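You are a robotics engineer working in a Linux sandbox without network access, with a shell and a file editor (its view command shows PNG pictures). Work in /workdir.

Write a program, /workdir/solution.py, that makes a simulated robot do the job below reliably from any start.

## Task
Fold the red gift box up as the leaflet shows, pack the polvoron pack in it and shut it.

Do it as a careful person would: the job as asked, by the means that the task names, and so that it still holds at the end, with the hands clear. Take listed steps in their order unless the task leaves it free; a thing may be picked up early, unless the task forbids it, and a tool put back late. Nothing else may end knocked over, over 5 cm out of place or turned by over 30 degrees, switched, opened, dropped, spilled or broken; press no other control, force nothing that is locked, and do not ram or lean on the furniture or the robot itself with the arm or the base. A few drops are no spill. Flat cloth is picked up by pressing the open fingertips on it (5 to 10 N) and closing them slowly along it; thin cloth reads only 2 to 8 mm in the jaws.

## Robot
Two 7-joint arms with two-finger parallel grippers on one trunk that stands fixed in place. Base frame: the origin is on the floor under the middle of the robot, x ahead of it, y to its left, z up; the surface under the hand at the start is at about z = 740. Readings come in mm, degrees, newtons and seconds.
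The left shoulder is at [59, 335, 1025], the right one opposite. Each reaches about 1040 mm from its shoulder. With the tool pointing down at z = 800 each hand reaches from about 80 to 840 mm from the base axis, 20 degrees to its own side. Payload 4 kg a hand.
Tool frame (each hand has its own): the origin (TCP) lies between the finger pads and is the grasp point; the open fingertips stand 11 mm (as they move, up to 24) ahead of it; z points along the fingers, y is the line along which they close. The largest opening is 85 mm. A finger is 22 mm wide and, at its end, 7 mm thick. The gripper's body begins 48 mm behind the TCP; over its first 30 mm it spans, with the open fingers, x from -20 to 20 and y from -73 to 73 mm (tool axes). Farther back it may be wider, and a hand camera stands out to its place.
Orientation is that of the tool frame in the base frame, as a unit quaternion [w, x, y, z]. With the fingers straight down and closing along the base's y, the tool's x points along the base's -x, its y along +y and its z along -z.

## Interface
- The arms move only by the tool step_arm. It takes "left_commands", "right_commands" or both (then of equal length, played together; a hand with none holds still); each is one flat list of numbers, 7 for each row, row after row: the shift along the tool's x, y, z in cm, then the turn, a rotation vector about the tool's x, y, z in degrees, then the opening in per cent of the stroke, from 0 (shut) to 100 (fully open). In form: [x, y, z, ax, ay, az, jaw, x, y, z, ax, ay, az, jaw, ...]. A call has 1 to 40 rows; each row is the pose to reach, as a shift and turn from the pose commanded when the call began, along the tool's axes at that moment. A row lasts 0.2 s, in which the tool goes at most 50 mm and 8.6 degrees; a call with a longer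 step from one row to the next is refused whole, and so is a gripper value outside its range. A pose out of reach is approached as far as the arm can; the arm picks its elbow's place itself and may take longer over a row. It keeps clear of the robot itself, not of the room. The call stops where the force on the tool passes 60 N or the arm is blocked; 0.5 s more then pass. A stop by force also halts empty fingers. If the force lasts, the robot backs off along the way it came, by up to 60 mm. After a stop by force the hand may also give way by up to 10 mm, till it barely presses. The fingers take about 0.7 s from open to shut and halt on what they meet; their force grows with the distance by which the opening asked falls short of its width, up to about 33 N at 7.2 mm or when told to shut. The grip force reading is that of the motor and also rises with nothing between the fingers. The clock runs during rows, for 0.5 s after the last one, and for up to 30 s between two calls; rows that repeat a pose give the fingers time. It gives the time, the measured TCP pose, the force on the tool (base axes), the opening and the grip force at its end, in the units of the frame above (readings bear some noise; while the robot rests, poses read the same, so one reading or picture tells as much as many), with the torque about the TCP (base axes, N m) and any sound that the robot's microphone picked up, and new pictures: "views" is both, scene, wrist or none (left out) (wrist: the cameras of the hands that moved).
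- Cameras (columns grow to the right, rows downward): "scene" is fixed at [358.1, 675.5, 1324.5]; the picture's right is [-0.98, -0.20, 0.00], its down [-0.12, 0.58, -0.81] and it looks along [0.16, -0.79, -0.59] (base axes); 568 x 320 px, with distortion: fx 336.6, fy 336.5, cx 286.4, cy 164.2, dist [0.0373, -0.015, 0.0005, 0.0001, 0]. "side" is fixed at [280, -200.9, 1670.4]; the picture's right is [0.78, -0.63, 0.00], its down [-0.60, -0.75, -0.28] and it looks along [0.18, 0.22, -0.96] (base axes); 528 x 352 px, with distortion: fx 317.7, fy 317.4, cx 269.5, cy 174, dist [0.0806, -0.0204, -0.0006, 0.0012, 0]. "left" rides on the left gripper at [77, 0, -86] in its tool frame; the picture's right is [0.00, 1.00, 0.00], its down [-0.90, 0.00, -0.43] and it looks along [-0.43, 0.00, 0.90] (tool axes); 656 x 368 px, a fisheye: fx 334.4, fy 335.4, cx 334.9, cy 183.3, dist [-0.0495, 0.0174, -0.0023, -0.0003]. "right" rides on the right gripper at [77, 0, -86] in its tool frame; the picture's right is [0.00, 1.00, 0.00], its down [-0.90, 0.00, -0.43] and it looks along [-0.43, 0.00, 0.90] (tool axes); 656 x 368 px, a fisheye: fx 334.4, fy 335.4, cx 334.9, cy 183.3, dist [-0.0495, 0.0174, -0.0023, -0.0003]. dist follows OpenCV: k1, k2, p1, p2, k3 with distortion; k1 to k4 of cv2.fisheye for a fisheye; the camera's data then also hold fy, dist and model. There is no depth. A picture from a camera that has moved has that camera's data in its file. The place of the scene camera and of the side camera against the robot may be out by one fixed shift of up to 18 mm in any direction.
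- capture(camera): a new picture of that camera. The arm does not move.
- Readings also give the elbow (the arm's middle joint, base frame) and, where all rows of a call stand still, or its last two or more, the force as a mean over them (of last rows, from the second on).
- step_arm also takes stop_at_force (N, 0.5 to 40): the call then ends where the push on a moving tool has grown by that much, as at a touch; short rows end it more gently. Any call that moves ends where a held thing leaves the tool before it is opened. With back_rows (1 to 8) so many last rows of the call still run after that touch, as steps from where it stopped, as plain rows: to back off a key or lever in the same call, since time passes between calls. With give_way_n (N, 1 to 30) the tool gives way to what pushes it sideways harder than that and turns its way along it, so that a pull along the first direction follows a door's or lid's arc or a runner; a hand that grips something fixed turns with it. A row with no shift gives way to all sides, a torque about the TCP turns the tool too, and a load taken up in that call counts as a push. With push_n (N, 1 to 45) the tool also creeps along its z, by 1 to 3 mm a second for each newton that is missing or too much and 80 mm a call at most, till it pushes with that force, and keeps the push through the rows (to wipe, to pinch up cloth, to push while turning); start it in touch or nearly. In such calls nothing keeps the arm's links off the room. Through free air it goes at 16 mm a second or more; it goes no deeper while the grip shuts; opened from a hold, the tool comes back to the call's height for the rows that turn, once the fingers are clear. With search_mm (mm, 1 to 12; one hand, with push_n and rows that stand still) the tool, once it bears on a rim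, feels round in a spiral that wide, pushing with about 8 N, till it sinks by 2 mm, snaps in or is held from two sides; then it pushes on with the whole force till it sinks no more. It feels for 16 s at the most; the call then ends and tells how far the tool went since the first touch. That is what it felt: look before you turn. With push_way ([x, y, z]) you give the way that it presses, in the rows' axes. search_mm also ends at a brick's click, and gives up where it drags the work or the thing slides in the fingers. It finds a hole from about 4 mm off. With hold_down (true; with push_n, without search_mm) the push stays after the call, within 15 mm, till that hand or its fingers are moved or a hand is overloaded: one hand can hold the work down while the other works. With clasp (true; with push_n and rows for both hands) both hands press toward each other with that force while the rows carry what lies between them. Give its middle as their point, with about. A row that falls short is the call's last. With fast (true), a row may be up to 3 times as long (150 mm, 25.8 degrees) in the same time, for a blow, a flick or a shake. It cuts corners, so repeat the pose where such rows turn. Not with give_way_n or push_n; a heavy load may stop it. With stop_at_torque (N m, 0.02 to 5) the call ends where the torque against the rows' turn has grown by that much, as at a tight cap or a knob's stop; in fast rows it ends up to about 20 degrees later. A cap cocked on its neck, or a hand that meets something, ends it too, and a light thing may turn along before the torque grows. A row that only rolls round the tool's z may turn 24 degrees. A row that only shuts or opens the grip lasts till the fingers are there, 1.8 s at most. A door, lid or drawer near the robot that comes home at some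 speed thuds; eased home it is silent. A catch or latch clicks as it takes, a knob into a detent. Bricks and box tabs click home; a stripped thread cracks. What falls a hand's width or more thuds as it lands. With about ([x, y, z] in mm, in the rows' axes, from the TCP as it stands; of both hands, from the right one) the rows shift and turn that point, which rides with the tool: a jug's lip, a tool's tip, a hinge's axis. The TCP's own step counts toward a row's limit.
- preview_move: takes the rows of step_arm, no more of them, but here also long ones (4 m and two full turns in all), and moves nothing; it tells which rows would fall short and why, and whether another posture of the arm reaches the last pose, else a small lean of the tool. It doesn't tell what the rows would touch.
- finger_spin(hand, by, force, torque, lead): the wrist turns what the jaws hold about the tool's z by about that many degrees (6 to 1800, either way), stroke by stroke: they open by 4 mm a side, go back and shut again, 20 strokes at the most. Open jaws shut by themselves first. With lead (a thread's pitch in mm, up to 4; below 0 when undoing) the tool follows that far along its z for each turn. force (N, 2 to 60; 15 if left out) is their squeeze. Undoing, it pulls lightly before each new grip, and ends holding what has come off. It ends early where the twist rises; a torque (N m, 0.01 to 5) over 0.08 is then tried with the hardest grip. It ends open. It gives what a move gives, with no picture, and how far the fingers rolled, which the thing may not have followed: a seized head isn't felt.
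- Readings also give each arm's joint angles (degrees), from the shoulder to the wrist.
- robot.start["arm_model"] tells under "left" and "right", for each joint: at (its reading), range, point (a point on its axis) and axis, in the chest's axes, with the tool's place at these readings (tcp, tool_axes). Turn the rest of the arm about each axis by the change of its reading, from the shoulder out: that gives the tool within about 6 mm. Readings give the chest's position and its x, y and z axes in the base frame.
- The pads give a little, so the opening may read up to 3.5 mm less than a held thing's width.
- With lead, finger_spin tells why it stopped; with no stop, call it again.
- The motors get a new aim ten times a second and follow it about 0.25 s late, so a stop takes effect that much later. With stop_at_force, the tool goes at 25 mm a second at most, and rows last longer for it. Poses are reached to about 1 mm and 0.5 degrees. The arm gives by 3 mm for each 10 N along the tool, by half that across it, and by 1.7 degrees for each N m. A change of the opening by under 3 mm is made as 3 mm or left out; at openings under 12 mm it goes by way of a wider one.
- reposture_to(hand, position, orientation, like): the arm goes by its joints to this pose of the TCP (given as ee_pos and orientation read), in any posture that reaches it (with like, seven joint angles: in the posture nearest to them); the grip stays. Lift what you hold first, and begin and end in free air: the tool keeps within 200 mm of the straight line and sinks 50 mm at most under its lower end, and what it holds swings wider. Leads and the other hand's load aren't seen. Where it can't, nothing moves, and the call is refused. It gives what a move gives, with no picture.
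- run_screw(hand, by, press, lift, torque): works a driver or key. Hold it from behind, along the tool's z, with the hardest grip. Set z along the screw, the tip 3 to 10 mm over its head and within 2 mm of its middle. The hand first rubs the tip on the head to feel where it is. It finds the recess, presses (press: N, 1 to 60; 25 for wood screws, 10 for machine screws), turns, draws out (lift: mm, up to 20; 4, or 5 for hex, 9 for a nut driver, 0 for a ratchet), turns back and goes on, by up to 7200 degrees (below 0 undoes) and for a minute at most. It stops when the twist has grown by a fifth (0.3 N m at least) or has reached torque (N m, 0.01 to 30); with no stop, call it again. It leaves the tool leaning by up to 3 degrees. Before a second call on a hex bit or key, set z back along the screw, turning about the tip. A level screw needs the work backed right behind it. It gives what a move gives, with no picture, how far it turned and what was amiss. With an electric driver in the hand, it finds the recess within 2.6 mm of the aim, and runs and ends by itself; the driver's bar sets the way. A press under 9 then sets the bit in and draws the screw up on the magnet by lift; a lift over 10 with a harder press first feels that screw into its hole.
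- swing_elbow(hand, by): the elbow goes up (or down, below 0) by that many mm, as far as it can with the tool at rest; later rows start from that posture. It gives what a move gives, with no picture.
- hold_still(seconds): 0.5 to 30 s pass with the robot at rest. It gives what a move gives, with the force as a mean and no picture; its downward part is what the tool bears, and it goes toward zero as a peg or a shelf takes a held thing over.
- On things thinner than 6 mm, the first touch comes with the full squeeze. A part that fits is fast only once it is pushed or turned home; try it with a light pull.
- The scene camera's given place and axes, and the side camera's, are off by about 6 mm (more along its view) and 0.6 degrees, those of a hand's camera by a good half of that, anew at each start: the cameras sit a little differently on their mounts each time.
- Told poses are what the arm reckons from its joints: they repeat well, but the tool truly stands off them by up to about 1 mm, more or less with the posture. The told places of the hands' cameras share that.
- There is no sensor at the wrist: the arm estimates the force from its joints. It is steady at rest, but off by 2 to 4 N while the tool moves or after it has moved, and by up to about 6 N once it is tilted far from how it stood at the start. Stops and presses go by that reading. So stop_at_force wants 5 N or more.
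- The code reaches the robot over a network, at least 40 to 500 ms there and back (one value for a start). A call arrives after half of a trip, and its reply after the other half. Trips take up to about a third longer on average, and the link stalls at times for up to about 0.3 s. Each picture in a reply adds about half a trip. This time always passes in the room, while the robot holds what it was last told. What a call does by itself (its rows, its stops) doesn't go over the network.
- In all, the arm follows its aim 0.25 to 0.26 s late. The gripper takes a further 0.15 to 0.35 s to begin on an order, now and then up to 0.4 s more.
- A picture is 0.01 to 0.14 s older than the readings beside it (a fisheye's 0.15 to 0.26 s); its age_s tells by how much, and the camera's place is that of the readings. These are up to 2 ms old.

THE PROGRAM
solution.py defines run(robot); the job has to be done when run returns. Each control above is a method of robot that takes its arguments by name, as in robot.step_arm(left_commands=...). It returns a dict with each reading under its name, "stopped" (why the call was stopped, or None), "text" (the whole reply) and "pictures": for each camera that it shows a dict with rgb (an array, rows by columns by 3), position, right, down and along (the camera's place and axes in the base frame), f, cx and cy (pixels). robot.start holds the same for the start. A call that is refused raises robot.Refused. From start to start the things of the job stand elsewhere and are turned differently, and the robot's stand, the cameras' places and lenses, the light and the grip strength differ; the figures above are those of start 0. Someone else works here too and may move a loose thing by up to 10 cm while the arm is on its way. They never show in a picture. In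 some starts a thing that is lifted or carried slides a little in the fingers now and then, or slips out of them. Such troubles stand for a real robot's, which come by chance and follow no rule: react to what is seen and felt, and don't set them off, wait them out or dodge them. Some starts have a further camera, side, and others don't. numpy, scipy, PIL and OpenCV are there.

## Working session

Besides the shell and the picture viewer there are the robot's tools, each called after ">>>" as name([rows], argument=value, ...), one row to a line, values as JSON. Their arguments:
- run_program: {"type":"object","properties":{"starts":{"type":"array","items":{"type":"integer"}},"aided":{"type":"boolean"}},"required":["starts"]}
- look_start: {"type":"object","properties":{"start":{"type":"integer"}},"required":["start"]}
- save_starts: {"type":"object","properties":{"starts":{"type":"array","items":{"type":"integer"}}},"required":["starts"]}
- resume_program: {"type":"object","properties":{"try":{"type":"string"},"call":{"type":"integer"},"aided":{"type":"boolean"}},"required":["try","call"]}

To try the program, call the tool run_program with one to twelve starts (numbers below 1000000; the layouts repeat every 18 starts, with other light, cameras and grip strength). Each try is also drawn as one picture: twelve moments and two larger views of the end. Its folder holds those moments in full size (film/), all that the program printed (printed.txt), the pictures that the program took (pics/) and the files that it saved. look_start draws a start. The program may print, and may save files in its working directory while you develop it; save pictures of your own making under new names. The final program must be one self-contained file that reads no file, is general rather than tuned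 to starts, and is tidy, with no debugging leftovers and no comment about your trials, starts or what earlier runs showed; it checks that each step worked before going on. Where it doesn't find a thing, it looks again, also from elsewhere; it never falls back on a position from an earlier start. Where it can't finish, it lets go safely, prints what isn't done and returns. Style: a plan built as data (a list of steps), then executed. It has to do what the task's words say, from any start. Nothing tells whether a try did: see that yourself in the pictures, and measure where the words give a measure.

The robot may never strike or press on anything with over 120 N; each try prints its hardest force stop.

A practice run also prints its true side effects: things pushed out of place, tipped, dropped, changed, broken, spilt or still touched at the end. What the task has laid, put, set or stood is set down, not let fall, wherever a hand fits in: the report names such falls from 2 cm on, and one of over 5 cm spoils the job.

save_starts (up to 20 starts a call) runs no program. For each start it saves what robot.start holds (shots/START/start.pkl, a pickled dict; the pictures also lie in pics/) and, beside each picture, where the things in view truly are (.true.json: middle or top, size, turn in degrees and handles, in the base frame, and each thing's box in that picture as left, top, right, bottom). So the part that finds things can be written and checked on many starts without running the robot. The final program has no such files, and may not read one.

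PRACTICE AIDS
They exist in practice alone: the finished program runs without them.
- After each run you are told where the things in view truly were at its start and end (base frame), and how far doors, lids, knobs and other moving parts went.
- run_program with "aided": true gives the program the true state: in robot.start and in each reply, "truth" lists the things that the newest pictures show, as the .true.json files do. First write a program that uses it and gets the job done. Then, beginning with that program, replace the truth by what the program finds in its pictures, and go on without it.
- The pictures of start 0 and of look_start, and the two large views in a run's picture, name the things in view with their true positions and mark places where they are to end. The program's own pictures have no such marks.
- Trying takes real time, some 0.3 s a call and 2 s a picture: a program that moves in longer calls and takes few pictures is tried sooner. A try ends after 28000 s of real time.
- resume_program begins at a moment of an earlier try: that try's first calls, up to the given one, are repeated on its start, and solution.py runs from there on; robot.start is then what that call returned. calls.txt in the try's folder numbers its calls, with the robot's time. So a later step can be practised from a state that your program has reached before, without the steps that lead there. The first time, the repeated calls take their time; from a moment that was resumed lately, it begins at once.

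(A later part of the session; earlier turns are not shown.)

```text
truly, at the end (base frame, mm): red gift box middle [414.0, 122.0, 741.0], turned -89.0 degrees; polvoron pack middle [409.0, 119.0, 755.0], turned -87.0 degrees; red gift box inside top [418.0, 122.0, 742.0], turned -89.0 degrees; red gift box right wall top middle [416.0, 33.0, 793.0], turned to 91.7 degrees (shut 90.0, open 0.0); red gift box left wall top middle [411.0, 210.0, 793.0], turned to 94.7 degrees (shut 90.0, open 0.0); red gift box right lid wing middle [415.0, 39.0, 772.0], turned to 90.1 degrees (shut 90.0, open 0.0); red gift box right back ear middle [444.0, 34.0, 765.0], turned to 89.5 degrees (shut 90.0, open 0.0); red gift box right outer wall middle [416.0, 30.0, 767.0], turned to 89.5 degrees (shut 90.0, open 0.0); red gift box right inner wall middle [416.0, 36.0, 767.0], turned to 87.5 degrees (shut 90.0, open 0.0); red gift box lid middle [414.0, 122.0, 791.0], turned to 91.4 degrees (shut 90.0, open 0.0); red gift box right front ear middle [386.0, 32.0, 766.0], turned to 89.4 degrees (shut 90.0, open 0.0); red gift box left back ear middle [440.0, 211.0, 765.0], turned to 89.5 degrees (shut 90.0, open 0.0); red gift box left lid wing middle [411.0, 204.0, 772.0], turned to 89.8 degrees (shut 90.0, open 0.0); red gift box left outer wall middle [411.0, 213.0, 767.0], turned to 89.5 degrees (shut 90.0, open 0.0); red gift box left inner wall middle [411.0, 207.0, 767.0], turned to 84.5 degrees (shut 90.0, open 0.0); red gift box back wall middle [464.0, 123.0, 767.0], turned to 91.0 degrees (shut 90.0, open 0.0)
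truly, parts that move: red gift box left outer wall turns from 90 (shut) to 0 (open) degrees: -0 at the start, -0 to 90.5 on the way, 89.5 at the end; red gift box left wall top turns from 90 (shut) to 0 (open) degrees: -0 at the start, -0 to 103 on the way, 94.7 at the end; red gift box left inner wall turns from 90 (shut) to 0 (open) degrees: -0 at the start, -0.1 to 106.1 on the way, 84.5 at the end; red gift box left front ear turns from 90 (shut) to 0 (open) degrees: -0 at the start, -72.6 to 166.1 on the way, 89.4 at the end; red gift box left back ear turns from 90 (shut) to 0 (open) degrees: 0 at the start, -81.9 to 166 on the way, 89.5 at the end; red gift box right lid wing turns from 90 (shut) to 0 (open) degrees: 0 at the start, 0 to 172 on the way, 90.1 at the end; red gift box front wall turns from 90 (shut) to 0 (open) degrees: 0 at the start, -0.2 to 163.6 on the way, 89.3 at the end; red gift box back wall turns from 90 (shut) to 0 (open) degrees: -0 at the start, -0.1 to 169.8 on the way, 91 at the end
Trouble while trying to put the pack into the box: stopped in row 6 (right hand): the held thing left the tool; the commanded pose is now the measured one
The box is folded, packed and shut.

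start 48: the program ran to its end; ended at 942 s after 393 calls; force stops 0; side effects: none; picture: runs/068_start48/film.png
truly, at the start (base frame, mm): red gift box middle [393.0, 344.0, 741.0], turned -112.0 degrees; polvoron pack middle [490.0, -95.0, 753.0], turned -90.0 degrees; red gift box inside top [397.0, 342.0, 742.0], turned -112.0 degrees; red gift box left inner wall middle [458.0, 504.0, 741.0], turned to -0.0 degrees (shut 90.0, open 0.0); red gift box left wall top middle [448.0, 478.0, 741.0], turned to -0.0 degrees (shut 90.0, open 0.0); red gift box right inner wall middle [328.0, 184.0, 741.0], turned to 0.0 degrees (shut 90.0, open 0.0); red gift box left outer wall middle [437.0, 452.0, 741.0], turned to -0.0 degrees (shut 90.0, open 0.0); red gift box left back ear middle [505.0, 418.0, 741.0], turned to 0.0 degrees (shut 90.0, open 0.0); red gift box right wall top middle [339.0, 209.0, 741.0], turned to -0.0 degrees (shut 90.0, open 0.0); red gift box right back ear middle [422.0, 213.0, 741.0], turned to 0.0 degrees (shut 90.0, open 0.0); red gift box left front ear middle [365.0, 474.0, 741.0], turned to -0.0 degrees (shut 90.0, open 0.0); red gift box right lid wing middle [498.0, 191.0, 741.0], turned to 0.0 degrees (shut 90.0, open 0.0); red gift box right outer wall middle [349.0, 235.0, 741.0], turned to -0.0 degrees (shut 90.0, open 0.0); red gift box left lid wing middle [575.0, 380.0, 741.0], turned to 0.0 degrees (shut 90.0, open 0.0); red gift box back wall middle [465.0, 315.0, 741.0], turned to -0.0 degrees (shut 90.0, open 0.0); red gift box right front ear middle [282.0, 270.0, 741.0], turned to -0.0 degrees (shut 90.0, open 0.0)
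truly, at the end (base frame, mm): red gift box middle [413.0, 132.0, 741.0], turned -87.0 degrees; polvoron pack middle [407.0, 128.0, 755.0], turned -84.0 degrees; red gift box inside top [417.0, 133.0, 742.0], turned -87.0 degrees; red gift box right wall top middle [418.0, 44.0, 793.0], turned to 90.7 degrees (shut 90.0, open 0.0); red gift box left wall top middle [408.0, 221.0, 793.0], turned to 92.5 degrees (shut 90.0, open 0.0); red gift box right lid wing middle [417.0, 50.0, 772.0], turned to 91.6 degrees (shut 90.0, open 0.0); red gift box right back ear middle [446.0, 45.0, 765.0], turned to 89.5 degrees (shut 90.0, open 0.0); red gift box right outer wall middle [418.0, 41.0, 767.0], turned to 89.5 degrees (shut 90.0, open 0.0); red gift box right inner wall middle [417.0, 47.0, 768.0], turned to 88.5 degrees (shut 90.0, open 0.0); red gift box lid middle [413.0, 132.0, 791.0], turned to 91.4 degrees (shut 90.0, open 0.0); red gift box right front ear middle [388.0, 42.0, 766.0], turned to 89.4 degrees (shut 90.0, open 0.0); red gift box left back ear middle [436.0, 222.0, 765.0], turned to 89.5 degrees (shut 90.0, open 0.0); red gift box left lid wing middle [408.0, 214.0, 772.0], turned to 91.3 degrees (shut 90.0, open 0.0); red gift box left outer wall middle [408.0, 223.0, 767.0], turned to 89.5 degrees (shut 90.0, open 0.0); red gift box left inner wall middle [408.0, 218.0, 767.0], turned to 86.7 degrees (shut 90.0, open 0.0); red gift box back wall middle [463.0, 135.0, 767.0], turned to 91.1 degrees (shut 90.0, open 0.0)
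truly, parts that move: red gift box left inner wall turns from 90 (shut) to 0 (open) degrees: -0 at the start, -0.1 to 105.7 on the way, 86.7 at the end; red gift box left wall top turns from 90 (shut) to 0 (open) degrees: -0 at the start, -0 to 101.3 on the way, 92.5 at the end; red gift box right inner wall turns from 90 (shut) to 0 (open) degrees: 0 at the start, -0.1 to 105.4 on the way, 88.5 at the end; red gift box left outer wall turns from 90 (shut) to 0 (open) degrees: -0 at the start, -0.3 to 90.5 on the way, 89.5 at the end; red gift box left back ear turns from 90 (shut) to 0 (open) degrees: 0 at the start, -81.9 to 167.7 on the way, 89.5 at the end; red gift box right wall top turns from 90 (shut) to 0 (open) degrees: -0 at the start, -0 to 99.6 on the way, 90.7 at the end; red gift box right back ear turns from 90 (shut) to 0 (open) degrees: 0 at the start, -81.9 to 166.1 on the way, 89.5 at the end; red gift box left front ear turns from 90 (shut) to 0 (open) degrees: -0 at the start, -72.9 to 165.5 on the way, 89.4 at the end
The box is folded, packed and shut.

start 49: the program ran to its end; ended at 972 s after 405 calls; force stops 0; side effects: none; picture: runs/068_start49/film.png
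truly, at the start (base frame, mm): red gift box middle [441.0, 251.0, 741.0], turned -56.0 degrees; polvoron pack middle [487.0, -167.0, 753.0], turned -88.0 degrees; red gift box inside top [445.0, 253.0, 742.0], turned -56.0 degrees; red gift box right front ear middle [441.0, 117.0, 741.0], turned to -0.0 degrees (shut 90.0, open 0.0); red gift box right inner wall middle [539.0, 108.0, 741.0], turned to -0.0 degrees (shut 90.0, open 0.0); red gift box right wall top middle [523.0, 131.0, 741.0], turned to -0.0 degrees (shut 90.0, open 0.0); red gift box right outer wall middle [507.0, 155.0, 741.0], turned to -0.0 degrees (shut 90.0, open 0.0); red gift box front wall middle [378.0, 208.0, 741.0], turned to 0.0 degrees (shut 90.0, open 0.0); red gift box left back ear middle [441.0, 385.0, 741.0], turned to 0.0 degrees (shut 90.0, open 0.0); red gift box left lid wing middle [511.0, 422.0, 741.0], turned to 0.0 degrees (shut 90.0, open 0.0); red gift box left wall top middle [359.0, 371.0, 741.0], turned to -0.0 degrees (shut 90.0, open 0.0); red gift box left inner wall middle [344.0, 394.0, 741.0], turned to -0.0 degrees (shut 90.0, open 0.0); red gift box left outer wall middle [375.0, 348.0, 741.0], turned to -0.0 degrees (shut 90.0, open 0.0); red gift box back wall middle [505.0, 295.0, 741.0], turned to -0.0 degrees (shut 90.0, open 0.0); red gift box lid middle [567.0, 337.0, 741.0], turned to -0.0 degrees (shut 90.0, open 0.0); red gift box right back ear middle [566.0, 202.0, 741.0], turned to 0.0 degrees (shut 90.0, open 0.0)
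truly, at the end (base frame, mm): red gift box middle [411.0, 129.0, 741.0], turned -91.0 degrees; polvoron pack middle [409.0, 129.0, 755.0], turned -90.0 degrees; red gift box inside top [415.0, 129.0, 742.0], turned -91.0 degrees; red gift box right wall top middle [409.0, 40.0, 793.0], turned to 92.0 degrees (shut 90.0, open 0.0); red gift box left wall top middle [412.0, 218.0, 793.0], turned to 91.5 degrees (shut 90.0, open 0.0); red gift box right lid wing middle [409.0, 47.0, 772.0], turned to 91.0 degrees (shut 90.0, open 0.0); red gift box right back ear middle [438.0, 40.0, 765.0], turned to 89.4 degrees (shut 90.0, open 0.0); red gift box right outer wall middle [409.0, 38.0, 767.0], turned to 89.5 degrees (shut 90.0, open 0.0); red gift box right inner wall middle [409.0, 43.0, 767.0], turned to 87.2 degrees (shut 90.0, open 0.0); red gift box lid middle [411.0, 129.0, 791.0], turned to 91.5 degrees (shut 90.0, open 0.0); red gift box right front ear middle [380.0, 41.0, 766.0], turned to 89.4 degrees (shut 90.0, open 0.0); red gift box left back ear middle [441.0, 217.0, 765.0], turned to 89.4 degrees (shut 90.0, open 0.0); red gift box left lid wing middle [411.0, 211.0, 772.0], turned to 91.1 degrees (shut 90.0, open 0.0); red gift box left outer wall middle [412.0, 220.0, 767.0], turned to 89.5 degrees (shut 90.0, open 0.0); red gift box left inner wall middle [412.0, 215.0, 767.0], turned to 87.7 degrees (shut 90.0, open 0.0); red gift box back wall middle [461.0, 128.0, 767.0], turned to 90.9 degrees (shut 90.0, open 0.0)
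truly, parts that move: red gift box right front ear turns from 90 (shut) to 0 (open) degrees: -0 at the start, -73.2 to 167.7 on the way, 89.4 at the end; red gift box right inner wall turns from 90 (shut) to 0 (open) degrees: -0 at the start, -0.1 to 105.2 on the way, 87.2 at the end; red gift box right wall top turns from 90 (shut) to 0 (open) degrees: -0 at the start, -0 to 93.6 on the way, 92 at the end; red gift box right outer wall turns from 90 (shut) to 0 (open) degrees: -0 at the start, -0 to 90.4 on the way, 89.5 at the end; red gift box front wall turns from 90 (shut) to 0 (open) degrees: 0 at the start, -0.4 to 163.9 on the way, 89.3 at the end; red gift box left back ear turns from 90 (shut) to 0 (open) degrees: 0 at the start, -81.9 to 167.6 on the way, 89.4 at the end; red gift box left lid wing turns from 90 (shut) to 0 (open) degrees: 0 at the start, 0 to 172 on the way, 91.1 at the end; red gift box left wall top turns from 90 (shut) to 0 (open) degrees: -0 at the start, -0 to 102.5 on the way, 91.5 at the end
Trouble while trying to put the pack into the box: stopped in row 11 (right hand): the held thing left the tool; the commanded pose is now the measured one
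The box is folded, packed and shut.

start 50: the program ran to its end; ended at 836 s after 390 calls; force stops 0; side effects: none; picture: runs/068_start50/film.png
truly, at the start (base frame, mm): red gift box middle [349.0, 288.0, 741.0], turned -88.0 degrees; polvoron pack middle [380.0, -75.0, 753.0], turned -90.0 degrees; red gift box inside top [353.0, 288.0, 742.0], turned -88.0 degrees; red gift box right inner wall middle [356.0, 115.0, 741.0], turned to -0.0 degrees (shut 90.0, open 0.0); red gift box right wall top middle [355.0, 143.0, 741.0], turned to -0.0 degrees (shut 90.0, open 0.0); red gift box right outer wall middle [354.0, 171.0, 741.0], turned to -0.0 degrees (shut 90.0, open 0.0); red gift box right back ear middle [429.0, 181.0, 741.0], turned to 0.0 degrees (shut 90.0, open 0.0); red gift box right front ear middle [278.0, 175.0, 741.0], turned to -0.0 degrees (shut 90.0, open 0.0); red gift box left inner wall middle [342.0, 461.0, 741.0], turned to -0.0 degrees (shut 90.0, open 0.0); red gift box left back ear middle [420.0, 401.0, 741.0], turned to 0.0 degrees (shut 90.0, open 0.0); red gift box left wall top middle [343.0, 433.0, 741.0], turned to -0.0 degrees (shut 90.0, open 0.0); red gift box left lid wing middle [499.0, 396.0, 741.0], turned to 0.0 degrees (shut 90.0, open 0.0); red gift box right lid wing middle [508.0, 193.0, 741.0], turned to 0.0 degrees (shut 90.0, open 0.0); red gift box left outer wall middle [344.0, 405.0, 741.0], turned to -0.0 degrees (shut 90.0, open 0.0); red gift box back wall middle [426.0, 291.0, 741.0], turned to -0.0 degrees (shut 90.0, open 0.0); red gift box front wall middle [272.0, 285.0, 741.0], turned to 0.0 degrees (shut 90.0, open 0.0)
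truly, at the end (base frame, mm): red gift box middle [416.0, 129.0, 741.0], turned -90.0 degrees; polvoron pack middle [412.0, 129.0, 755.0], turned -90.0 degrees; red gift box inside top [420.0, 129.0, 742.0], turned -90.0 degrees; red gift box right wall top middle [415.0, 41.0, 793.0], turned to 92.3 degrees (shut 90.0, open 0.0); red gift box left wall top middle [416.0, 218.0, 793.0], turned to 92.5 degrees (shut 90.0, open 0.0); red gift box right lid wing middle [415.0, 47.0, 772.0], turned to 90.1 degrees (shut 90.0, open 0.0); red gift box right back ear middle [444.0, 41.0, 765.0], turned to 89.5 degrees (shut 90.0, open 0.0); red gift box right outer wall middle [415.0, 38.0, 767.0], turned to 89.5 degrees (shut 90.0, open 0.0); red gift box right inner wall middle [415.0, 43.0, 767.0], turned to 86.9 degrees (shut 90.0, open 0.0); red gift box lid middle [416.0, 129.0, 791.0], turned to 91.4 degrees (shut 90.0, open 0.0); red gift box right front ear middle [386.0, 41.0, 766.0], turned to 89.4 degrees (shut 90.0, open 0.0); red gift box left back ear middle [444.0, 218.0, 765.0], turned to 89.5 degrees (shut 90.0, open 0.0); red gift box left lid wing middle [415.0, 212.0, 772.0], turned to 89.7 degrees (shut 90.0, open 0.0); red gift box left outer wall middle [416.0, 220.0, 767.0], turned to 89.5 degrees (shut 90.0, open 0.0); red gift box left inner wall middle [416.0, 215.0, 767.0], turned to 86.7 degrees (shut 90.0, open 0.0); red gift box back wall middle [466.0, 129.0, 767.0], turned to 91.0 degrees (shut 90.0, open 0.0)
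truly, parts that move: red gift box right inner wall turns from 90 (shut) to 0 (open) degrees: -0 at the start, -0.1 to 105.1 on the way, 86.9 at the end; red gift box right wall top turns from 90 (shut) to 0 (open) degrees: -0 at the start, -0 to 100.7 on the way, 92.3 at the end; red gift box right outer wall turns from 90 (shut) to 0 (open) degrees: -0 at the start, -0 to 90.3 on the way, 89.5 at the end; red gift box right back ear turns from 90 (shut) to 0 (open) degrees: 0 at the start, -81.9 to 167.5 on the way, 89.5 at the end; red gift box right front ear turns from 90 (shut) to 0 (open) degrees: -0 at the start, -73.1 to 166.6 on the way, 89.4 at the end; red gift box left inner wall turns from 90 (shut) to 0 (open) degrees: -0 at the start, -0.1 to 104 on the way, 86.7 at the end; red gift box left back ear turns from 90 (shut) to 0 (open) degrees: 0 at the start, -81.9 to 166.7 on the way, 89.5 at the end; red gift box left wall top turns from 90 (shut) to 0 (open) degrees: -0 at the start, -0 to 102.1 on the way, 92.5 at the end
The box is folded, packed and shut.

start 51: the program ran to its end; ended at 888 s after 384 calls; force stops 0; side effects: none; picture: runs/068_start51/film.png
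truly, at the start (base frame, mm): red gift box middle [450.0, 126.0, 741.0], turned -51.0 degrees; polvoron pack middle [478.0, -185.0, 753.0], turned -91.0 degrees; red gift box inside top [453.0, 129.0, 742.0], turned -51.0 degrees; red gift box left back ear middle [439.0, 259.0, 741.0], turned to 0.0 degrees (shut 90.0, open 0.0); red gift box left lid wing middle [506.0, 302.0, 741.0], turned to 0.0 degrees (shut 90.0, open 0.0); red gift box left outer wall middle [376.0, 217.0, 741.0], turned to -0.0 degrees (shut 90.0, open 0.0); red gift box left wall top middle [359.0, 239.0, 741.0], turned to -0.0 degrees (shut 90.0, open 0.0); red gift box back wall middle [510.0, 174.0, 741.0], turned to -0.0 degrees (shut 90.0, open 0.0); red gift box lid middle [569.0, 222.0, 741.0], turned to -0.0 degrees (shut 90.0, open 0.0); red gift box left inner wall middle [341.0, 261.0, 741.0], turned to -0.0 degrees (shut 90.0, open 0.0); red gift box right front ear middle [460.0, -7.0, 741.0], turned to -0.0 degrees (shut 90.0, open 0.0); red gift box tuck flap middle [626.0, 268.0, 741.0], turned to -0.0 degrees (shut 90.0, open 0.0); red gift box right inner wall middle [558.0, -9.0, 741.0], turned to -0.0 degrees (shut 90.0, open 0.0); red gift box right wall top middle [541.0, 13.0, 741.0], turned to -0.0 degrees (shut 90.0, open 0.0); red gift box right outer wall middle [523.0, 35.0, 741.0], turned to -0.0 degrees (shut 90.0, open 0.0); red gift box left front ear middle [322.0, 165.0, 741.0], turned to -0.0 degrees (shut 90.0, open 0.0)
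truly, at the end (base frame, mm): red gift box middle [416.0, 131.0, 741.0], turned -90.0 degrees; polvoron pack middle [414.0, 130.0, 755.0], turned -89.0 degrees; red gift box inside top [420.0, 131.0, 742.0], turned -90.0 degrees; red gift box right wall top middle [416.0, 43.0, 793.0], turned to 89.0 degrees (shut 90.0, open 0.0); red gift box left wall top middle [416.0, 220.0, 793.0], turned to 91.1 degrees (shut 90.0, open 0.0); red gift box right lid wing middle [416.0, 49.0, 772.0], turned to 90.7 degrees (shut 90.0, open 0.0); red gift box right back ear middle [445.0, 43.0, 765.0], turned to 89.4 degrees (shut 90.0, open 0.0); red gift box right outer wall middle [416.0, 40.0, 767.0], turned to 89.5 degrees (shut 90.0, open 0.0); red gift box right inner wall middle [416.0, 45.0, 768.0], turned to 90.2 degrees (shut 90.0, open 0.0); red gift box lid middle [417.0, 131.0, 791.0], turned to 91.5 degrees (shut 90.0, open 0.0); red gift box right front ear middle [387.0, 43.0, 766.0], turned to 89.4 degrees (shut 90.0, open 0.0); red gift box left back ear middle [445.0, 220.0, 765.0], turned to 89.4 degrees (shut 90.0, open 0.0); red gift box left lid wing middle [416.0, 214.0, 772.0], turned to 90.4 degrees (shut 90.0, open 0.0); red gift box left outer wall middle [416.0, 222.0, 767.0], turned to 89.5 degrees (shut 90.0, open 0.0); red gift box left inner wall middle [416.0, 217.0, 768.0], turned to 88.1 degrees (shut 90.0, open 0.0); red gift box back wall middle [467.0, 131.0, 767.0], turned to 90.9 degrees (shut 90.0, open 0.0)
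truly, parts that move: red gift box left back ear turns from 90 (shut) to 0 (open) degrees: 0 at the start, -81.9 to 168.2 on the way, 89.4 at the end; red gift box left lid wing turns from 90 (shut) to 0 (open) degrees: 0 at the start, 0 to 172 on the way, 90.4 at the end; red gift box left outer wall turns from 90 (shut) to 0 (open) degrees: -0 at the start, -0.4 to 90.5 on the way, 89.5 at the end; red gift box left wall top turns from 90 (shut) to 0 (open) degrees: -0 at the start, -0 to 103.1 on the way, 91.1 at the end; red gift box back wall turns from 90 (shut) to 0 (open) degrees: -0 at the start, -0.9 to 170 on the way, 90.9 at the end; red gift box lid turns from 90 (shut) to 0 (open) degrees: -0 at the start, -52.8 to 91.5 on the way, 91.5 at the end; red gift box left inner wall turns from 90 (shut) to 0 (open) degrees: -0 at the start, -0.1 to 106.6 on the way, 88.1 at the end; red gift box right front ear turns from 90 (shut) to 0 (open) degrees: -0 at the start, -73.1 to 166.5 on the way, 89.4 at the end
The box is folded, packed and shut.

start 52: the program ran to its end; ended at 790 s after 380 calls; force stops 0; side effects: none; picture: runs/068_start52/film.png
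truly, at the start (base frame, mm): red gift box middle [466.0, 175.0, 741.0], turned -71.0 degrees; polvoron pack middle [520.0, -104.0, 753.0], turned -91.0 degrees; red gift box inside top [470.0, 176.0, 742.0], turned -71.0 degrees; red gift box right front ear middle [432.0, 46.0, 741.0], turned to -0.0 degrees (shut 90.0, open 0.0); red gift box right inner wall middle [524.0, 12.0, 741.0], turned to -0.0 degrees (shut 90.0, open 0.0); red gift box right wall top middle [514.0, 38.0, 741.0], turned to -0.0 degrees (shut 90.0, open 0.0); red gift box right outer wall middle [505.0, 64.0, 741.0], turned to -0.0 degrees (shut 90.0, open 0.0); red gift box left outer wall middle [428.0, 285.0, 741.0], turned to -0.0 degrees (shut 90.0, open 0.0); red gift box left back ear middle [501.0, 304.0, 741.0], turned to 0.0 degrees (shut 90.0, open 0.0); red gift box left wall top middle [419.0, 312.0, 741.0], turned to -0.0 degrees (shut 90.0, open 0.0); red gift box left inner wall middle [409.0, 338.0, 741.0], turned to -0.0 degrees (shut 90.0, open 0.0); red gift box front wall middle [394.0, 150.0, 741.0], turned to 0.0 degrees (shut 90.0, open 0.0); red gift box back wall middle [539.0, 200.0, 741.0], turned to -0.0 degrees (shut 90.0, open 0.0); red gift box left front ear middle [359.0, 254.0, 741.0], turned to -0.0 degrees (shut 90.0, open 0.0); red gift box left lid wing middle [579.0, 322.0, 741.0], turned to 0.0 degrees (shut 90.0, open 0.0); red gift box lid middle [611.0, 225.0, 741.0], turned to -0.0 degrees (shut 90.0, open 0.0)
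truly, at the end (base frame, mm): red gift box middle [417.0, 127.0, 741.0], turned -91.0 degrees; polvoron pack middle [414.0, 126.0, 755.0], turned -91.0 degrees; red gift box right wall top middle [415.0, 38.0, 793.0], turned to 91.4 degrees (shut 90.0, open 0.0); red gift box left wall top middle [418.0, 216.0, 793.0], turned to 92.0 degrees (shut 90.0, open 0.0); red gift box right lid wing middle [415.0, 45.0, 772.0], turned to 89.8 degrees (shut 90.0, open 0.0); red gift box right back ear middle [444.0, 38.0, 765.0], turned to 89.5 degrees (shut 90.0, open 0.0); red gift box right outer wall middle [415.0, 36.0, 767.0], turned to 89.5 degrees (shut 90.0, open 0.0); red gift box right inner wall middle [415.0, 41.0, 767.0], turned to 87.8 degrees (shut 90.0, open 0.0); red gift box lid middle [417.0, 127.0, 791.0], turned to 91.3 degrees (shut 90.0, open 0.0); red gift box right front ear middle [386.0, 39.0, 766.0], turned to 89.4 degrees (shut 90.0, open 0.0); red gift box left back ear middle [447.0, 215.0, 765.0], turned to 89.5 degrees (shut 90.0, open 0.0); red gift box left lid wing middle [417.0, 209.0, 772.0], turned to 90.4 degrees (shut 90.0, open 0.0); red gift box left outer wall middle [418.0, 218.0, 767.0], turned to 89.5 degrees (shut 90.0, open 0.0); red gift box left inner wall middle [418.0, 213.0, 767.0], turned to 87.2 degrees (shut 90.0, open 0.0); red gift box back wall middle [467.0, 126.0, 767.0], turned to 91.1 degrees (shut 90.0, open 0.0); red gift box left front ear middle [389.0, 216.0, 766.0], turned to 89.4 degrees (shut 90.0, open 0.0)
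truly, parts that move: red gift box right front ear turns from 90 (shut) to 0 (open) degrees: -0 at the start, -72.2 to 164.9 on the way, 89.4 at the end; red gift box right inner wall turns from 90 (shut) to 0 (open) degrees: -0 at the start, -0.1 to 106.4 on the way, 87.8 at the end; red gift box right wall top turns from 90 (shut) to 0 (open) degrees: -0 at the start, -0 to 100.5 on the way, 91.4 at the end; red gift box right outer wall turns from 90 (shut) to 0 (open) degrees: -0 at the start, -0 to 90.4 on the way, 89.5 at the end; red gift box left outer wall turns from 90 (shut) to 0 (open) degrees: -0 at the start, -2 to 90 on the way, 89.5 at the end; red gift box left back ear turns from 90 (shut) to 0 (open) degrees: 0 at the start, -81.9 to 166.5 on the way, 89.5 at the end; red gift box left wall top turns from 90 (shut) to 0 (open) degrees: -0 at the start, -0 to 101.1 on the way, 92 at the end; red gift box left inner wall turns from 90 (shut) to 0 (open) degrees: -0 at the start, -0.2 to 106.4 on the way, 87.2 at the end
The box is folded, packed and shut.

start 53: the program ran to its end; ended at 872 s after 404 calls; force stops 0; side effects: none; picture: runs/068_start53/film.png
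truly, at the start (base frame, mm): red gift box middle [503.0, 54.0, 741.0], turned -119.0 degrees; polvoron pack middle [525.0, -212.0, 753.0], turned -91.0 degrees; red gift box inside top [506.0, 52.0, 742.0], turned -119.0 degrees; red gift box right back ear middle [515.0, -79.0, 741.0], turned to 0.0 degrees (shut 90.0, open 0.0); red gift box right lid wing middle [588.0, -110.0, 741.0], turned to 0.0 degrees (shut 90.0, open 0.0); red gift box right inner wall middle [419.0, -97.0, 741.0], turned to -0.0 degrees (shut 90.0, open 0.0); red gift box right wall top middle [432.0, -73.0, 741.0], turned to -0.0 degrees (shut 90.0, open 0.0); red gift box left front ear middle [491.0, 187.0, 741.0], turned to -0.0 degrees (shut 90.0, open 0.0); red gift box right outer wall middle [446.0, -48.0, 741.0], turned to -0.0 degrees (shut 90.0, open 0.0); red gift box front wall middle [436.0, 92.0, 741.0], turned to 0.0 degrees (shut 90.0, open 0.0); red gift box left outer wall middle [560.0, 156.0, 741.0], turned to -0.0 degrees (shut 90.0, open 0.0); red gift box left wall top middle [574.0, 181.0, 741.0], turned to -0.0 degrees (shut 90.0, open 0.0); red gift box lid middle [637.0, -20.0, 741.0], turned to -0.0 degrees (shut 90.0, open 0.0); red gift box left inner wall middle [587.0, 205.0, 741.0], turned to -0.0 degrees (shut 90.0, open 0.0); red gift box back wall middle [570.0, 17.0, 741.0], turned to -0.0 degrees (shut 90.0, open 0.0); red gift box right front ear middle [383.0, -6.0, 741.0], turned to -0.0 degrees (shut 90.0, open 0.0)
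truly, at the end (base frame, mm): red gift box middle [419.0, 133.0, 741.0], turned -89.0 degrees; polvoron pack middle [417.0, 132.0, 755.0], turned -89.0 degrees; red gift box inside top [423.0, 133.0, 742.0], turned -89.0 degrees; red gift box right wall top middle [420.0, 44.0, 793.0], turned to 93.6 degrees (shut 90.0, open 0.0); red gift box left wall top middle [418.0, 221.0, 793.0], turned to 90.7 degrees (shut 90.0, open 0.0); red gift box right lid wing middle [419.0, 50.0, 772.0], turned to 90.2 degrees (shut 90.0, open 0.0); red gift box right back ear middle [448.0, 44.0, 765.0], turned to 89.5 degrees (shut 90.0, open 0.0); red gift box right outer wall middle [420.0, 42.0, 767.0], turned to 89.5 degrees (shut 90.0, open 0.0); red gift box right inner wall middle [420.0, 47.0, 767.0], turned to 85.6 degrees (shut 90.0, open 0.0); red gift box lid middle [419.0, 133.0, 791.0], turned to 91.3 degrees (shut 90.0, open 0.0); red gift box right front ear middle [390.0, 44.0, 766.0], turned to 89.4 degrees (shut 90.0, open 0.0); red gift box left back ear middle [446.0, 221.0, 765.0], turned to 89.5 degrees (shut 90.0, open 0.0); red gift box left lid wing middle [417.0, 215.0, 772.0], turned to 90.2 degrees (shut 90.0, open 0.0); red gift box left outer wall middle [418.0, 224.0, 767.0], turned to 89.5 degrees (shut 90.0, open 0.0); red gift box left inner wall middle [418.0, 218.0, 768.0], turned to 88.5 degrees (shut 90.0, open 0.0); red gift box back wall middle [469.0, 133.0, 767.0], turned to 91.1 degrees (shut 90.0, open 0.0)
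truly, parts that move: red gift box right back ear turns from 90 (shut) to 0 (open) degrees: 0 at the start, -81.9 to 168.2 on the way, 89.5 at the end; red gift box right lid wing turns from 90 (shut) to 0 (open) degrees: 0 at the start, 0 to 172 on the way, 90.2 at the end; red gift box right inner wall turns from 90 (shut) to 0 (open) degrees: -0 at the start, -0.1 to 106 on the way, 85.6 at the end; red gift box right wall top turns from 90 (shut) to 0 (open) degrees: -0 at the start, -0 to 99.9 on the way, 93.6 at the end; red gift box left front ear turns from 90 (shut) to 0 (open) degrees: -0 at the start, -72.6 to 166.5 on the way, 89.4 at the end; red gift box right outer wall turns from 90 (shut) to 0 (open) degrees: -0 at the start, -0.6 to 90.4 on the way, 89.5 at the end; red gift box front wall turns from 90 (shut) to 0 (open) degrees: 0 at the start, -0.9 to 163.6 on the way, 89.3 at the end; red gift box left outer wall turns from 90 (shut) to 0 (open) degrees: -0 at the start, -2 to 90.5 on the way, 89.5 at the end
The box is folded, packed and shut.

start 1000: the program ran to its end; ended at 865 s after 396 calls; force stops 0; side effects: none; picture: runs/068_start1000/film.png
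truly, at the start (base frame, mm): red gift box middle [483.0, 105.0, 741.0], turned -102.0 degrees; polvoron pack middle [478.0, -184.0, 753.0], turned -89.0 degrees; red gift box inside top [487.0, 104.0, 742.0], turned -102.0 degrees; red gift box left wall top middle [514.0, 247.0, 741.0], turned to -0.0 degrees (shut 90.0, open 0.0); red gift box left outer wall middle [508.0, 219.0, 741.0], turned to -0.0 degrees (shut 90.0, open 0.0); red gift box left inner wall middle [520.0, 274.0, 741.0], turned to -0.0 degrees (shut 90.0, open 0.0); red gift box left front ear middle [433.0, 229.0, 741.0], turned to -0.0 degrees (shut 90.0, open 0.0); red gift box right inner wall middle [446.0, -64.0, 741.0], turned to -0.0 degrees (shut 90.0, open 0.0); red gift box right back ear middle [533.0, -19.0, 741.0], turned to 0.0 degrees (shut 90.0, open 0.0); red gift box right wall top middle [452.0, -37.0, 741.0], turned to -0.0 degrees (shut 90.0, open 0.0); red gift box left back ear middle [581.0, 197.0, 741.0], turned to 0.0 degrees (shut 90.0, open 0.0); red gift box right lid wing middle [612.0, -28.0, 741.0], turned to 0.0 degrees (shut 90.0, open 0.0); red gift box right outer wall middle [458.0, -9.0, 741.0], turned to -0.0 degrees (shut 90.0, open 0.0); red gift box front wall middle [408.0, 121.0, 741.0], turned to 0.0 degrees (shut 90.0, open 0.0); red gift box back wall middle [559.0, 88.0, 741.0], turned to -0.0 degrees (shut 90.0, open 0.0); red gift box left lid wing middle [656.0, 171.0, 741.0], turned to 0.0 degrees (shut 90.0, open 0.0)
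truly, at the end (base frame, mm): red gift box middle [413.0, 130.0, 741.0], turned -88.0 degrees; polvoron pack middle [410.0, 128.0, 755.0], turned -88.0 degrees; red gift box inside top [417.0, 130.0, 742.0], turned -88.0 degrees; red gift box right wall top middle [417.0, 41.0, 793.0], turned to 90.7 degrees (shut 90.0, open 0.0); red gift box left wall top middle [410.0, 219.0, 793.0], turned to 91.3 degrees (shut 90.0, open 0.0); red gift box right lid wing middle [416.0, 48.0, 772.0], turned to 90.2 degrees (shut 90.0, open 0.0); red gift box right back ear middle [445.0, 43.0, 765.0], turned to 89.4 degrees (shut 90.0, open 0.0); red gift box right outer wall middle [417.0, 39.0, 767.0], turned to 89.5 degrees (shut 90.0, open 0.0); red gift box right inner wall middle [416.0, 44.0, 768.0], turned to 88.5 degrees (shut 90.0, open 0.0); red gift box lid middle [414.0, 130.0, 791.0], turned to 91.5 degrees (shut 90.0, open 0.0); red gift box right front ear middle [387.0, 41.0, 766.0], turned to 89.4 degrees (shut 90.0, open 0.0); red gift box left back ear middle [439.0, 220.0, 765.0], turned to 89.4 degrees (shut 90.0, open 0.0); red gift box left lid wing middle [410.0, 213.0, 772.0], turned to 90.3 degrees (shut 90.0, open 0.0); red gift box left outer wall middle [410.0, 221.0, 767.0], turned to 89.5 degrees (shut 90.0, open 0.0); red gift box left inner wall middle [410.0, 216.0, 768.0], turned to 87.9 degrees (shut 90.0, open 0.0); red gift box back wall middle [464.0, 132.0, 767.0], turned to 90.9 degrees (shut 90.0, open 0.0)
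truly, parts that move: red gift box left wall top turns from 90 (shut) to 0 (open) degrees: -0 at the start, -0 to 103.1 on the way, 91.3 at the end; red gift box left outer wall turns from 90 (shut) to 0 (open) degrees: -0 at the start, -0.1 to 90.5 on the way, 89.5 at the end; red gift box left inner wall turns from 90 (shut) to 0 (open) degrees: -0 at the start, -0.1 to 105.7 on the way, 87.9 at the end; red gift box left front ear turns from 90 (shut) to 0 (open) degrees: -0 at the start, -73.3 to 165.9 on the way, 89.4 at the end; red gift box right inner wall turns from 90 (shut) to 0 (open) degrees: -0 at the start, -0.1 to 107.4 on the way, 88.5 at the end; red gift box right back ear turns from 90 (shut) to 0 (open) degrees: 0 at the start, -81.9 to 165.8 on the way, 89.4 at the end; red gift box right wall top turns from 90 (shut) to 0 (open) degrees: -0 at the start, -0 to 94 on the way, 90.7 at the end; red gift box left back ear turns from 90 (shut) to 0 (open) degrees: 0 at the start, -81.9 to 166.2 on the way, 89.4 at the end
The box is folded, packed and shut.

start 20001: the program ran to its end; ended at 907 s after 392 calls; force stops 0; side effects: none; picture: runs/068_start20001/film.png
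truly, at the start (base frame, mm): red gift box middle [441.0, 285.0, 741.0], turned -96.0 degrees; polvoron pack middle [433.0, -95.0, 753.0], turned -91.0 degrees; red gift box inside top [445.0, 284.0, 742.0], turned -96.0 degrees; red gift box right inner wall middle [423.0, 113.0, 741.0], turned to -0.0 degrees (shut 90.0, open 0.0); red gift box right wall top middle [426.0, 140.0, 741.0], turned to -0.0 degrees (shut 90.0, open 0.0); red gift box right outer wall middle [429.0, 168.0, 741.0], turned to -0.0 degrees (shut 90.0, open 0.0); red gift box right front ear middle [355.0, 183.0, 741.0], turned to -0.0 degrees (shut 90.0, open 0.0); red gift box left inner wall middle [459.0, 457.0, 741.0], turned to -0.0 degrees (shut 90.0, open 0.0); red gift box right back ear middle [505.0, 167.0, 741.0], turned to 0.0 degrees (shut 90.0, open 0.0); red gift box left wall top middle [456.0, 429.0, 741.0], turned to -0.0 degrees (shut 90.0, open 0.0); red gift box left outer wall middle [453.0, 401.0, 741.0], turned to -0.0 degrees (shut 90.0, open 0.0); red gift box left front ear middle [378.0, 402.0, 741.0], turned to -0.0 degrees (shut 90.0, open 0.0); red gift box left back ear middle [528.0, 387.0, 741.0], turned to 0.0 degrees (shut 90.0, open 0.0); red gift box right lid wing middle [584.0, 168.0, 741.0], turned to 0.0 degrees (shut 90.0, open 0.0); red gift box left lid wing middle [605.0, 370.0, 741.0], turned to 0.0 degrees (shut 90.0, open 0.0); red gift box front wall middle [365.0, 293.0, 741.0], turned to 0.0 degrees (shut 90.0, open 0.0)
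truly, at the end (base frame, mm): red gift box middle [414.0, 127.0, 741.0], turned -89.0 degrees; polvoron pack middle [413.0, 126.0, 755.0], turned -89.0 degrees; red gift box inside top [418.0, 127.0, 742.0], turned -89.0 degrees; red gift box right wall top middle [416.0, 38.0, 793.0], turned to 92.2 degrees (shut 90.0, open 0.0); red gift box left wall top middle [412.0, 216.0, 793.0], turned to 90.5 degrees (shut 90.0, open 0.0); red gift box right lid wing middle [416.0, 45.0, 772.0], turned to 91.6 degrees (shut 90.0, open 0.0); red gift box right back ear middle [445.0, 39.0, 765.0], turned to 89.4 degrees (shut 90.0, open 0.0); red gift box right outer wall middle [416.0, 36.0, 767.0], turned to 89.5 degrees (shut 90.0, open 0.0); red gift box right inner wall middle [416.0, 41.0, 767.0], turned to 87.0 degrees (shut 90.0, open 0.0); red gift box lid middle [414.0, 127.0, 791.0], turned to 91.5 degrees (shut 90.0, open 0.0); red gift box right front ear middle [387.0, 38.0, 766.0], turned to 89.4 degrees (shut 90.0, open 0.0); red gift box left back ear middle [440.0, 216.0, 765.0], turned to 89.4 degrees (shut 90.0, open 0.0); red gift box left lid wing middle [412.0, 209.0, 772.0], turned to 91.2 degrees (shut 90.0, open 0.0); red gift box left outer wall middle [412.0, 218.0, 767.0], turned to 89.5 degrees (shut 90.0, open 0.0); red gift box left inner wall middle [412.0, 213.0, 768.0], turned to 88.7 degrees (shut 90.0, open 0.0); red gift box back wall middle [465.0, 128.0, 767.0], turned to 90.9 degrees (shut 90.0, open 0.0)
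truly, parts that move: red gift box right inner wall turns from 90 (shut) to 0 (open) degrees: -0 at the start, -0.1 to 106 on the way, 87 at the end; red gift box right wall top turns from 90 (shut) to 0 (open) degrees: -0 at the start, -0 to 99.8 on the way, 92.2 at the end; red gift box right outer wall turns from 90 (shut) to 0 (open) degrees: -0 at the start, -0.1 to 90.4 on the way, 89.5 at the end; red gift box right front ear turns from 90 (shut) to 0 (open) degrees: -0 at the start, -72.5 to 165.8 on the way, 89.4 at the end; red gift box left inner wall turns from 90 (shut) to 0 (open) degrees: -0 at the start, -0.1 to 106.2 on the way, 88.7 at the end; red gift box right back ear turns from 90 (shut) to 0 (open) degrees: 0 at the start, -81.9 to 167.1 on the way, 89.4 at the end; red gift box left wall top turns from 90 (shut) to 0 (open) degrees: -0 at the start, -0 to 102.4 on the way, 90.5 at the end; red gift box left outer wall turns from 90 (shut) to 0 (open) degrees: -0 at the start, -0 to 90.5 on the way, 89.5 at the end
The box is folded, packed and shut.

start 777777: the program ran to its end; ended at 809 s after 388 calls; force stops 1, the hardest at 60 N; side effects: none; picture: runs/068_start777777/film.png
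truly, at the start (base frame, mm): red gift box middle [450.0, 126.0, 741.0], turned -51.0 degrees; polvoron pack middle [478.0, -185.0, 753.0], turned -91.0 degrees; red gift box inside top [453.0, 129.0, 742.0], turned -51.0 degrees; red gift box back wall middle [510.0, 174.0, 741.0], turned to -0.0 degrees (shut 90.0, open 0.0); red gift box lid middle [569.0, 222.0, 741.0], turned to -0.0 degrees (shut 90.0, open 0.0); red gift box left back ear middle [439.0, 259.0, 741.0], turned to 0.0 degrees (shut 90.0, open 0.0); red gift box left lid wing middle [506.0, 302.0, 741.0], turned to 0.0 degrees (shut 90.0, open 0.0); red gift box left outer wall middle [376.0, 217.0, 741.0], turned to -0.0 degrees (shut 90.0, open 0.0); red gift box tuck flap middle [626.0, 268.0, 741.0], turned to -0.0 degrees (shut 90.0, open 0.0); red gift box left wall top middle [359.0, 239.0, 741.0], turned to -0.0 degrees (shut 90.0, open 0.0); red gift box right back ear middle [578.0, 87.0, 741.0], turned to 0.0 degrees (shut 90.0, open 0.0); red gift box right lid wing middle [634.0, 144.0, 741.0], turned to 0.0 degrees (shut 90.0, open 0.0); red gift box left inner wall middle [341.0, 261.0, 741.0], turned to -0.0 degrees (shut 90.0, open 0.0); red gift box front wall middle [390.0, 78.0, 741.0], turned to 0.0 degrees (shut 90.0, open 0.0); red gift box right outer wall middle [523.0, 35.0, 741.0], turned to -0.0 degrees (shut 90.0, open 0.0); red gift box left front ear middle [322.0, 165.0, 741.0], turned to -0.0 degrees (shut 90.0, open 0.0)
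truly, at the end (base frame, mm): red gift box middle [416.0, 130.0, 741.0], turned -87.0 degrees; polvoron pack middle [411.0, 128.0, 755.0], turned -86.0 degrees; red gift box inside top [420.0, 130.0, 742.0], turned -87.0 degrees; red gift box right wall top middle [420.0, 42.0, 793.0], turned to 92.5 degrees (shut 90.0, open 0.0); red gift box left wall top middle [411.0, 219.0, 793.0], turned to 92.9 degrees (shut 90.0, open 0.0); red gift box right lid wing middle [419.0, 48.0, 772.0], turned to 89.9 degrees (shut 90.0, open 0.0); red gift box right back ear middle [449.0, 43.0, 765.0], turned to 89.5 degrees (shut 90.0, open 0.0); red gift box right outer wall middle [420.0, 39.0, 767.0], turned to 89.5 degrees (shut 90.0, open 0.0); red gift box right inner wall middle [420.0, 45.0, 767.0], turned to 86.7 degrees (shut 90.0, open 0.0); red gift box lid middle [416.0, 130.0, 791.0], turned to 91.3 degrees (shut 90.0, open 0.0); red gift box right front ear middle [391.0, 40.0, 766.0], turned to 89.4 degrees (shut 90.0, open 0.0); red gift box left back ear middle [440.0, 220.0, 765.0], turned to 89.5 degrees (shut 90.0, open 0.0); red gift box left lid wing middle [411.0, 213.0, 772.0], turned to 89.9 degrees (shut 90.0, open 0.0); red gift box left outer wall middle [411.0, 221.0, 767.0], turned to 89.5 degrees (shut 90.0, open 0.0); red gift box left inner wall middle [411.0, 216.0, 767.0], turned to 86.3 degrees (shut 90.0, open 0.0); red gift box back wall middle [466.0, 133.0, 767.0], turned to 91.1 degrees (shut 90.0, open 0.0)
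truly, parts that move: red gift box back wall turns from 90 (shut) to 0 (open) degrees: -0 at the start, -0.7 to 169.7 on the way, 91.1 at the end; red gift box lid turns from 90 (shut) to 0 (open) degrees: -0 at the start, -52.9 to 91.3 on the way, 91.3 at the end; red gift box left back ear turns from 90 (shut) to 0 (open) degrees: 0 at the start, -81.9 to 165.8 on the way, 89.5 at the end; red gift box left lid wing turns from 90 (shut) to 0 (open) degrees: 0 at the start, 0 to 172 on the way, 89.9 at the end; red gift box left outer wall turns from 90 (shut) to 0 (open) degrees: -0 at the start, -0.4 to 90.5 on the way, 89.5 at the end; red gift box tuck flap turns from 90 (shut) to 0 (open) degrees: -0 at the start, -6.2 to 107.3 on the way, 88.2 at the end; red gift box left wall top turns from 90 (shut) to 0 (open) degrees: -0 at the start, -0 to 101.9 on the way, 92.9 at the end; red gift box right back ear turns from 90 (shut) to 0 (open) degrees: 0 at the start, -81.9 to 169.3 on the way, 89.5 at the end
Trouble while trying to raise and lock the right end: stopped in row 2 (right hand): the force on the tool passed its limit at 60 N (the readings are from after the stop); the commanded pose is now the measured one
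The box is folded, packed and shut.
```

```bash
cd /workdir && md5sum solution.py final_b.py && wc -l solution.py && ls runs | tail -15 && ls runs/068_start777777 && grep -n -i -E "truth|open\(|pickle|np\.load|imread|imwrite" solution.py | head
```

```text
6699ee242cbca2fecd2d07fb76093227  solution.py
6699ee242cbca2fecd2d07fb76093227  final_b.py
1338 solution.py
065_start43
066_start43
067_start43
068_start1000
068_start20001
068_start45
068_start46
068_start47
068_start48
068_start49
068_start50
068_start51
068_start52
068_start53
068_start777777
calls.txt
film
film.png
pics
printed.txt
solution.py
```

```bash
cd /workdir && cat runs/068_start777777/printed.txt; grep -n -i "stop" runs/068_start777777/calls.txt | head -30
```

```text
Trouble while trying to raise and lock the right end: stopped in row 2 (right hand): the force on the tool passed its limit at 60 N (the readings are from after the stop); the commanded pose is now the measured one
The box is folded, packed and shut.
```

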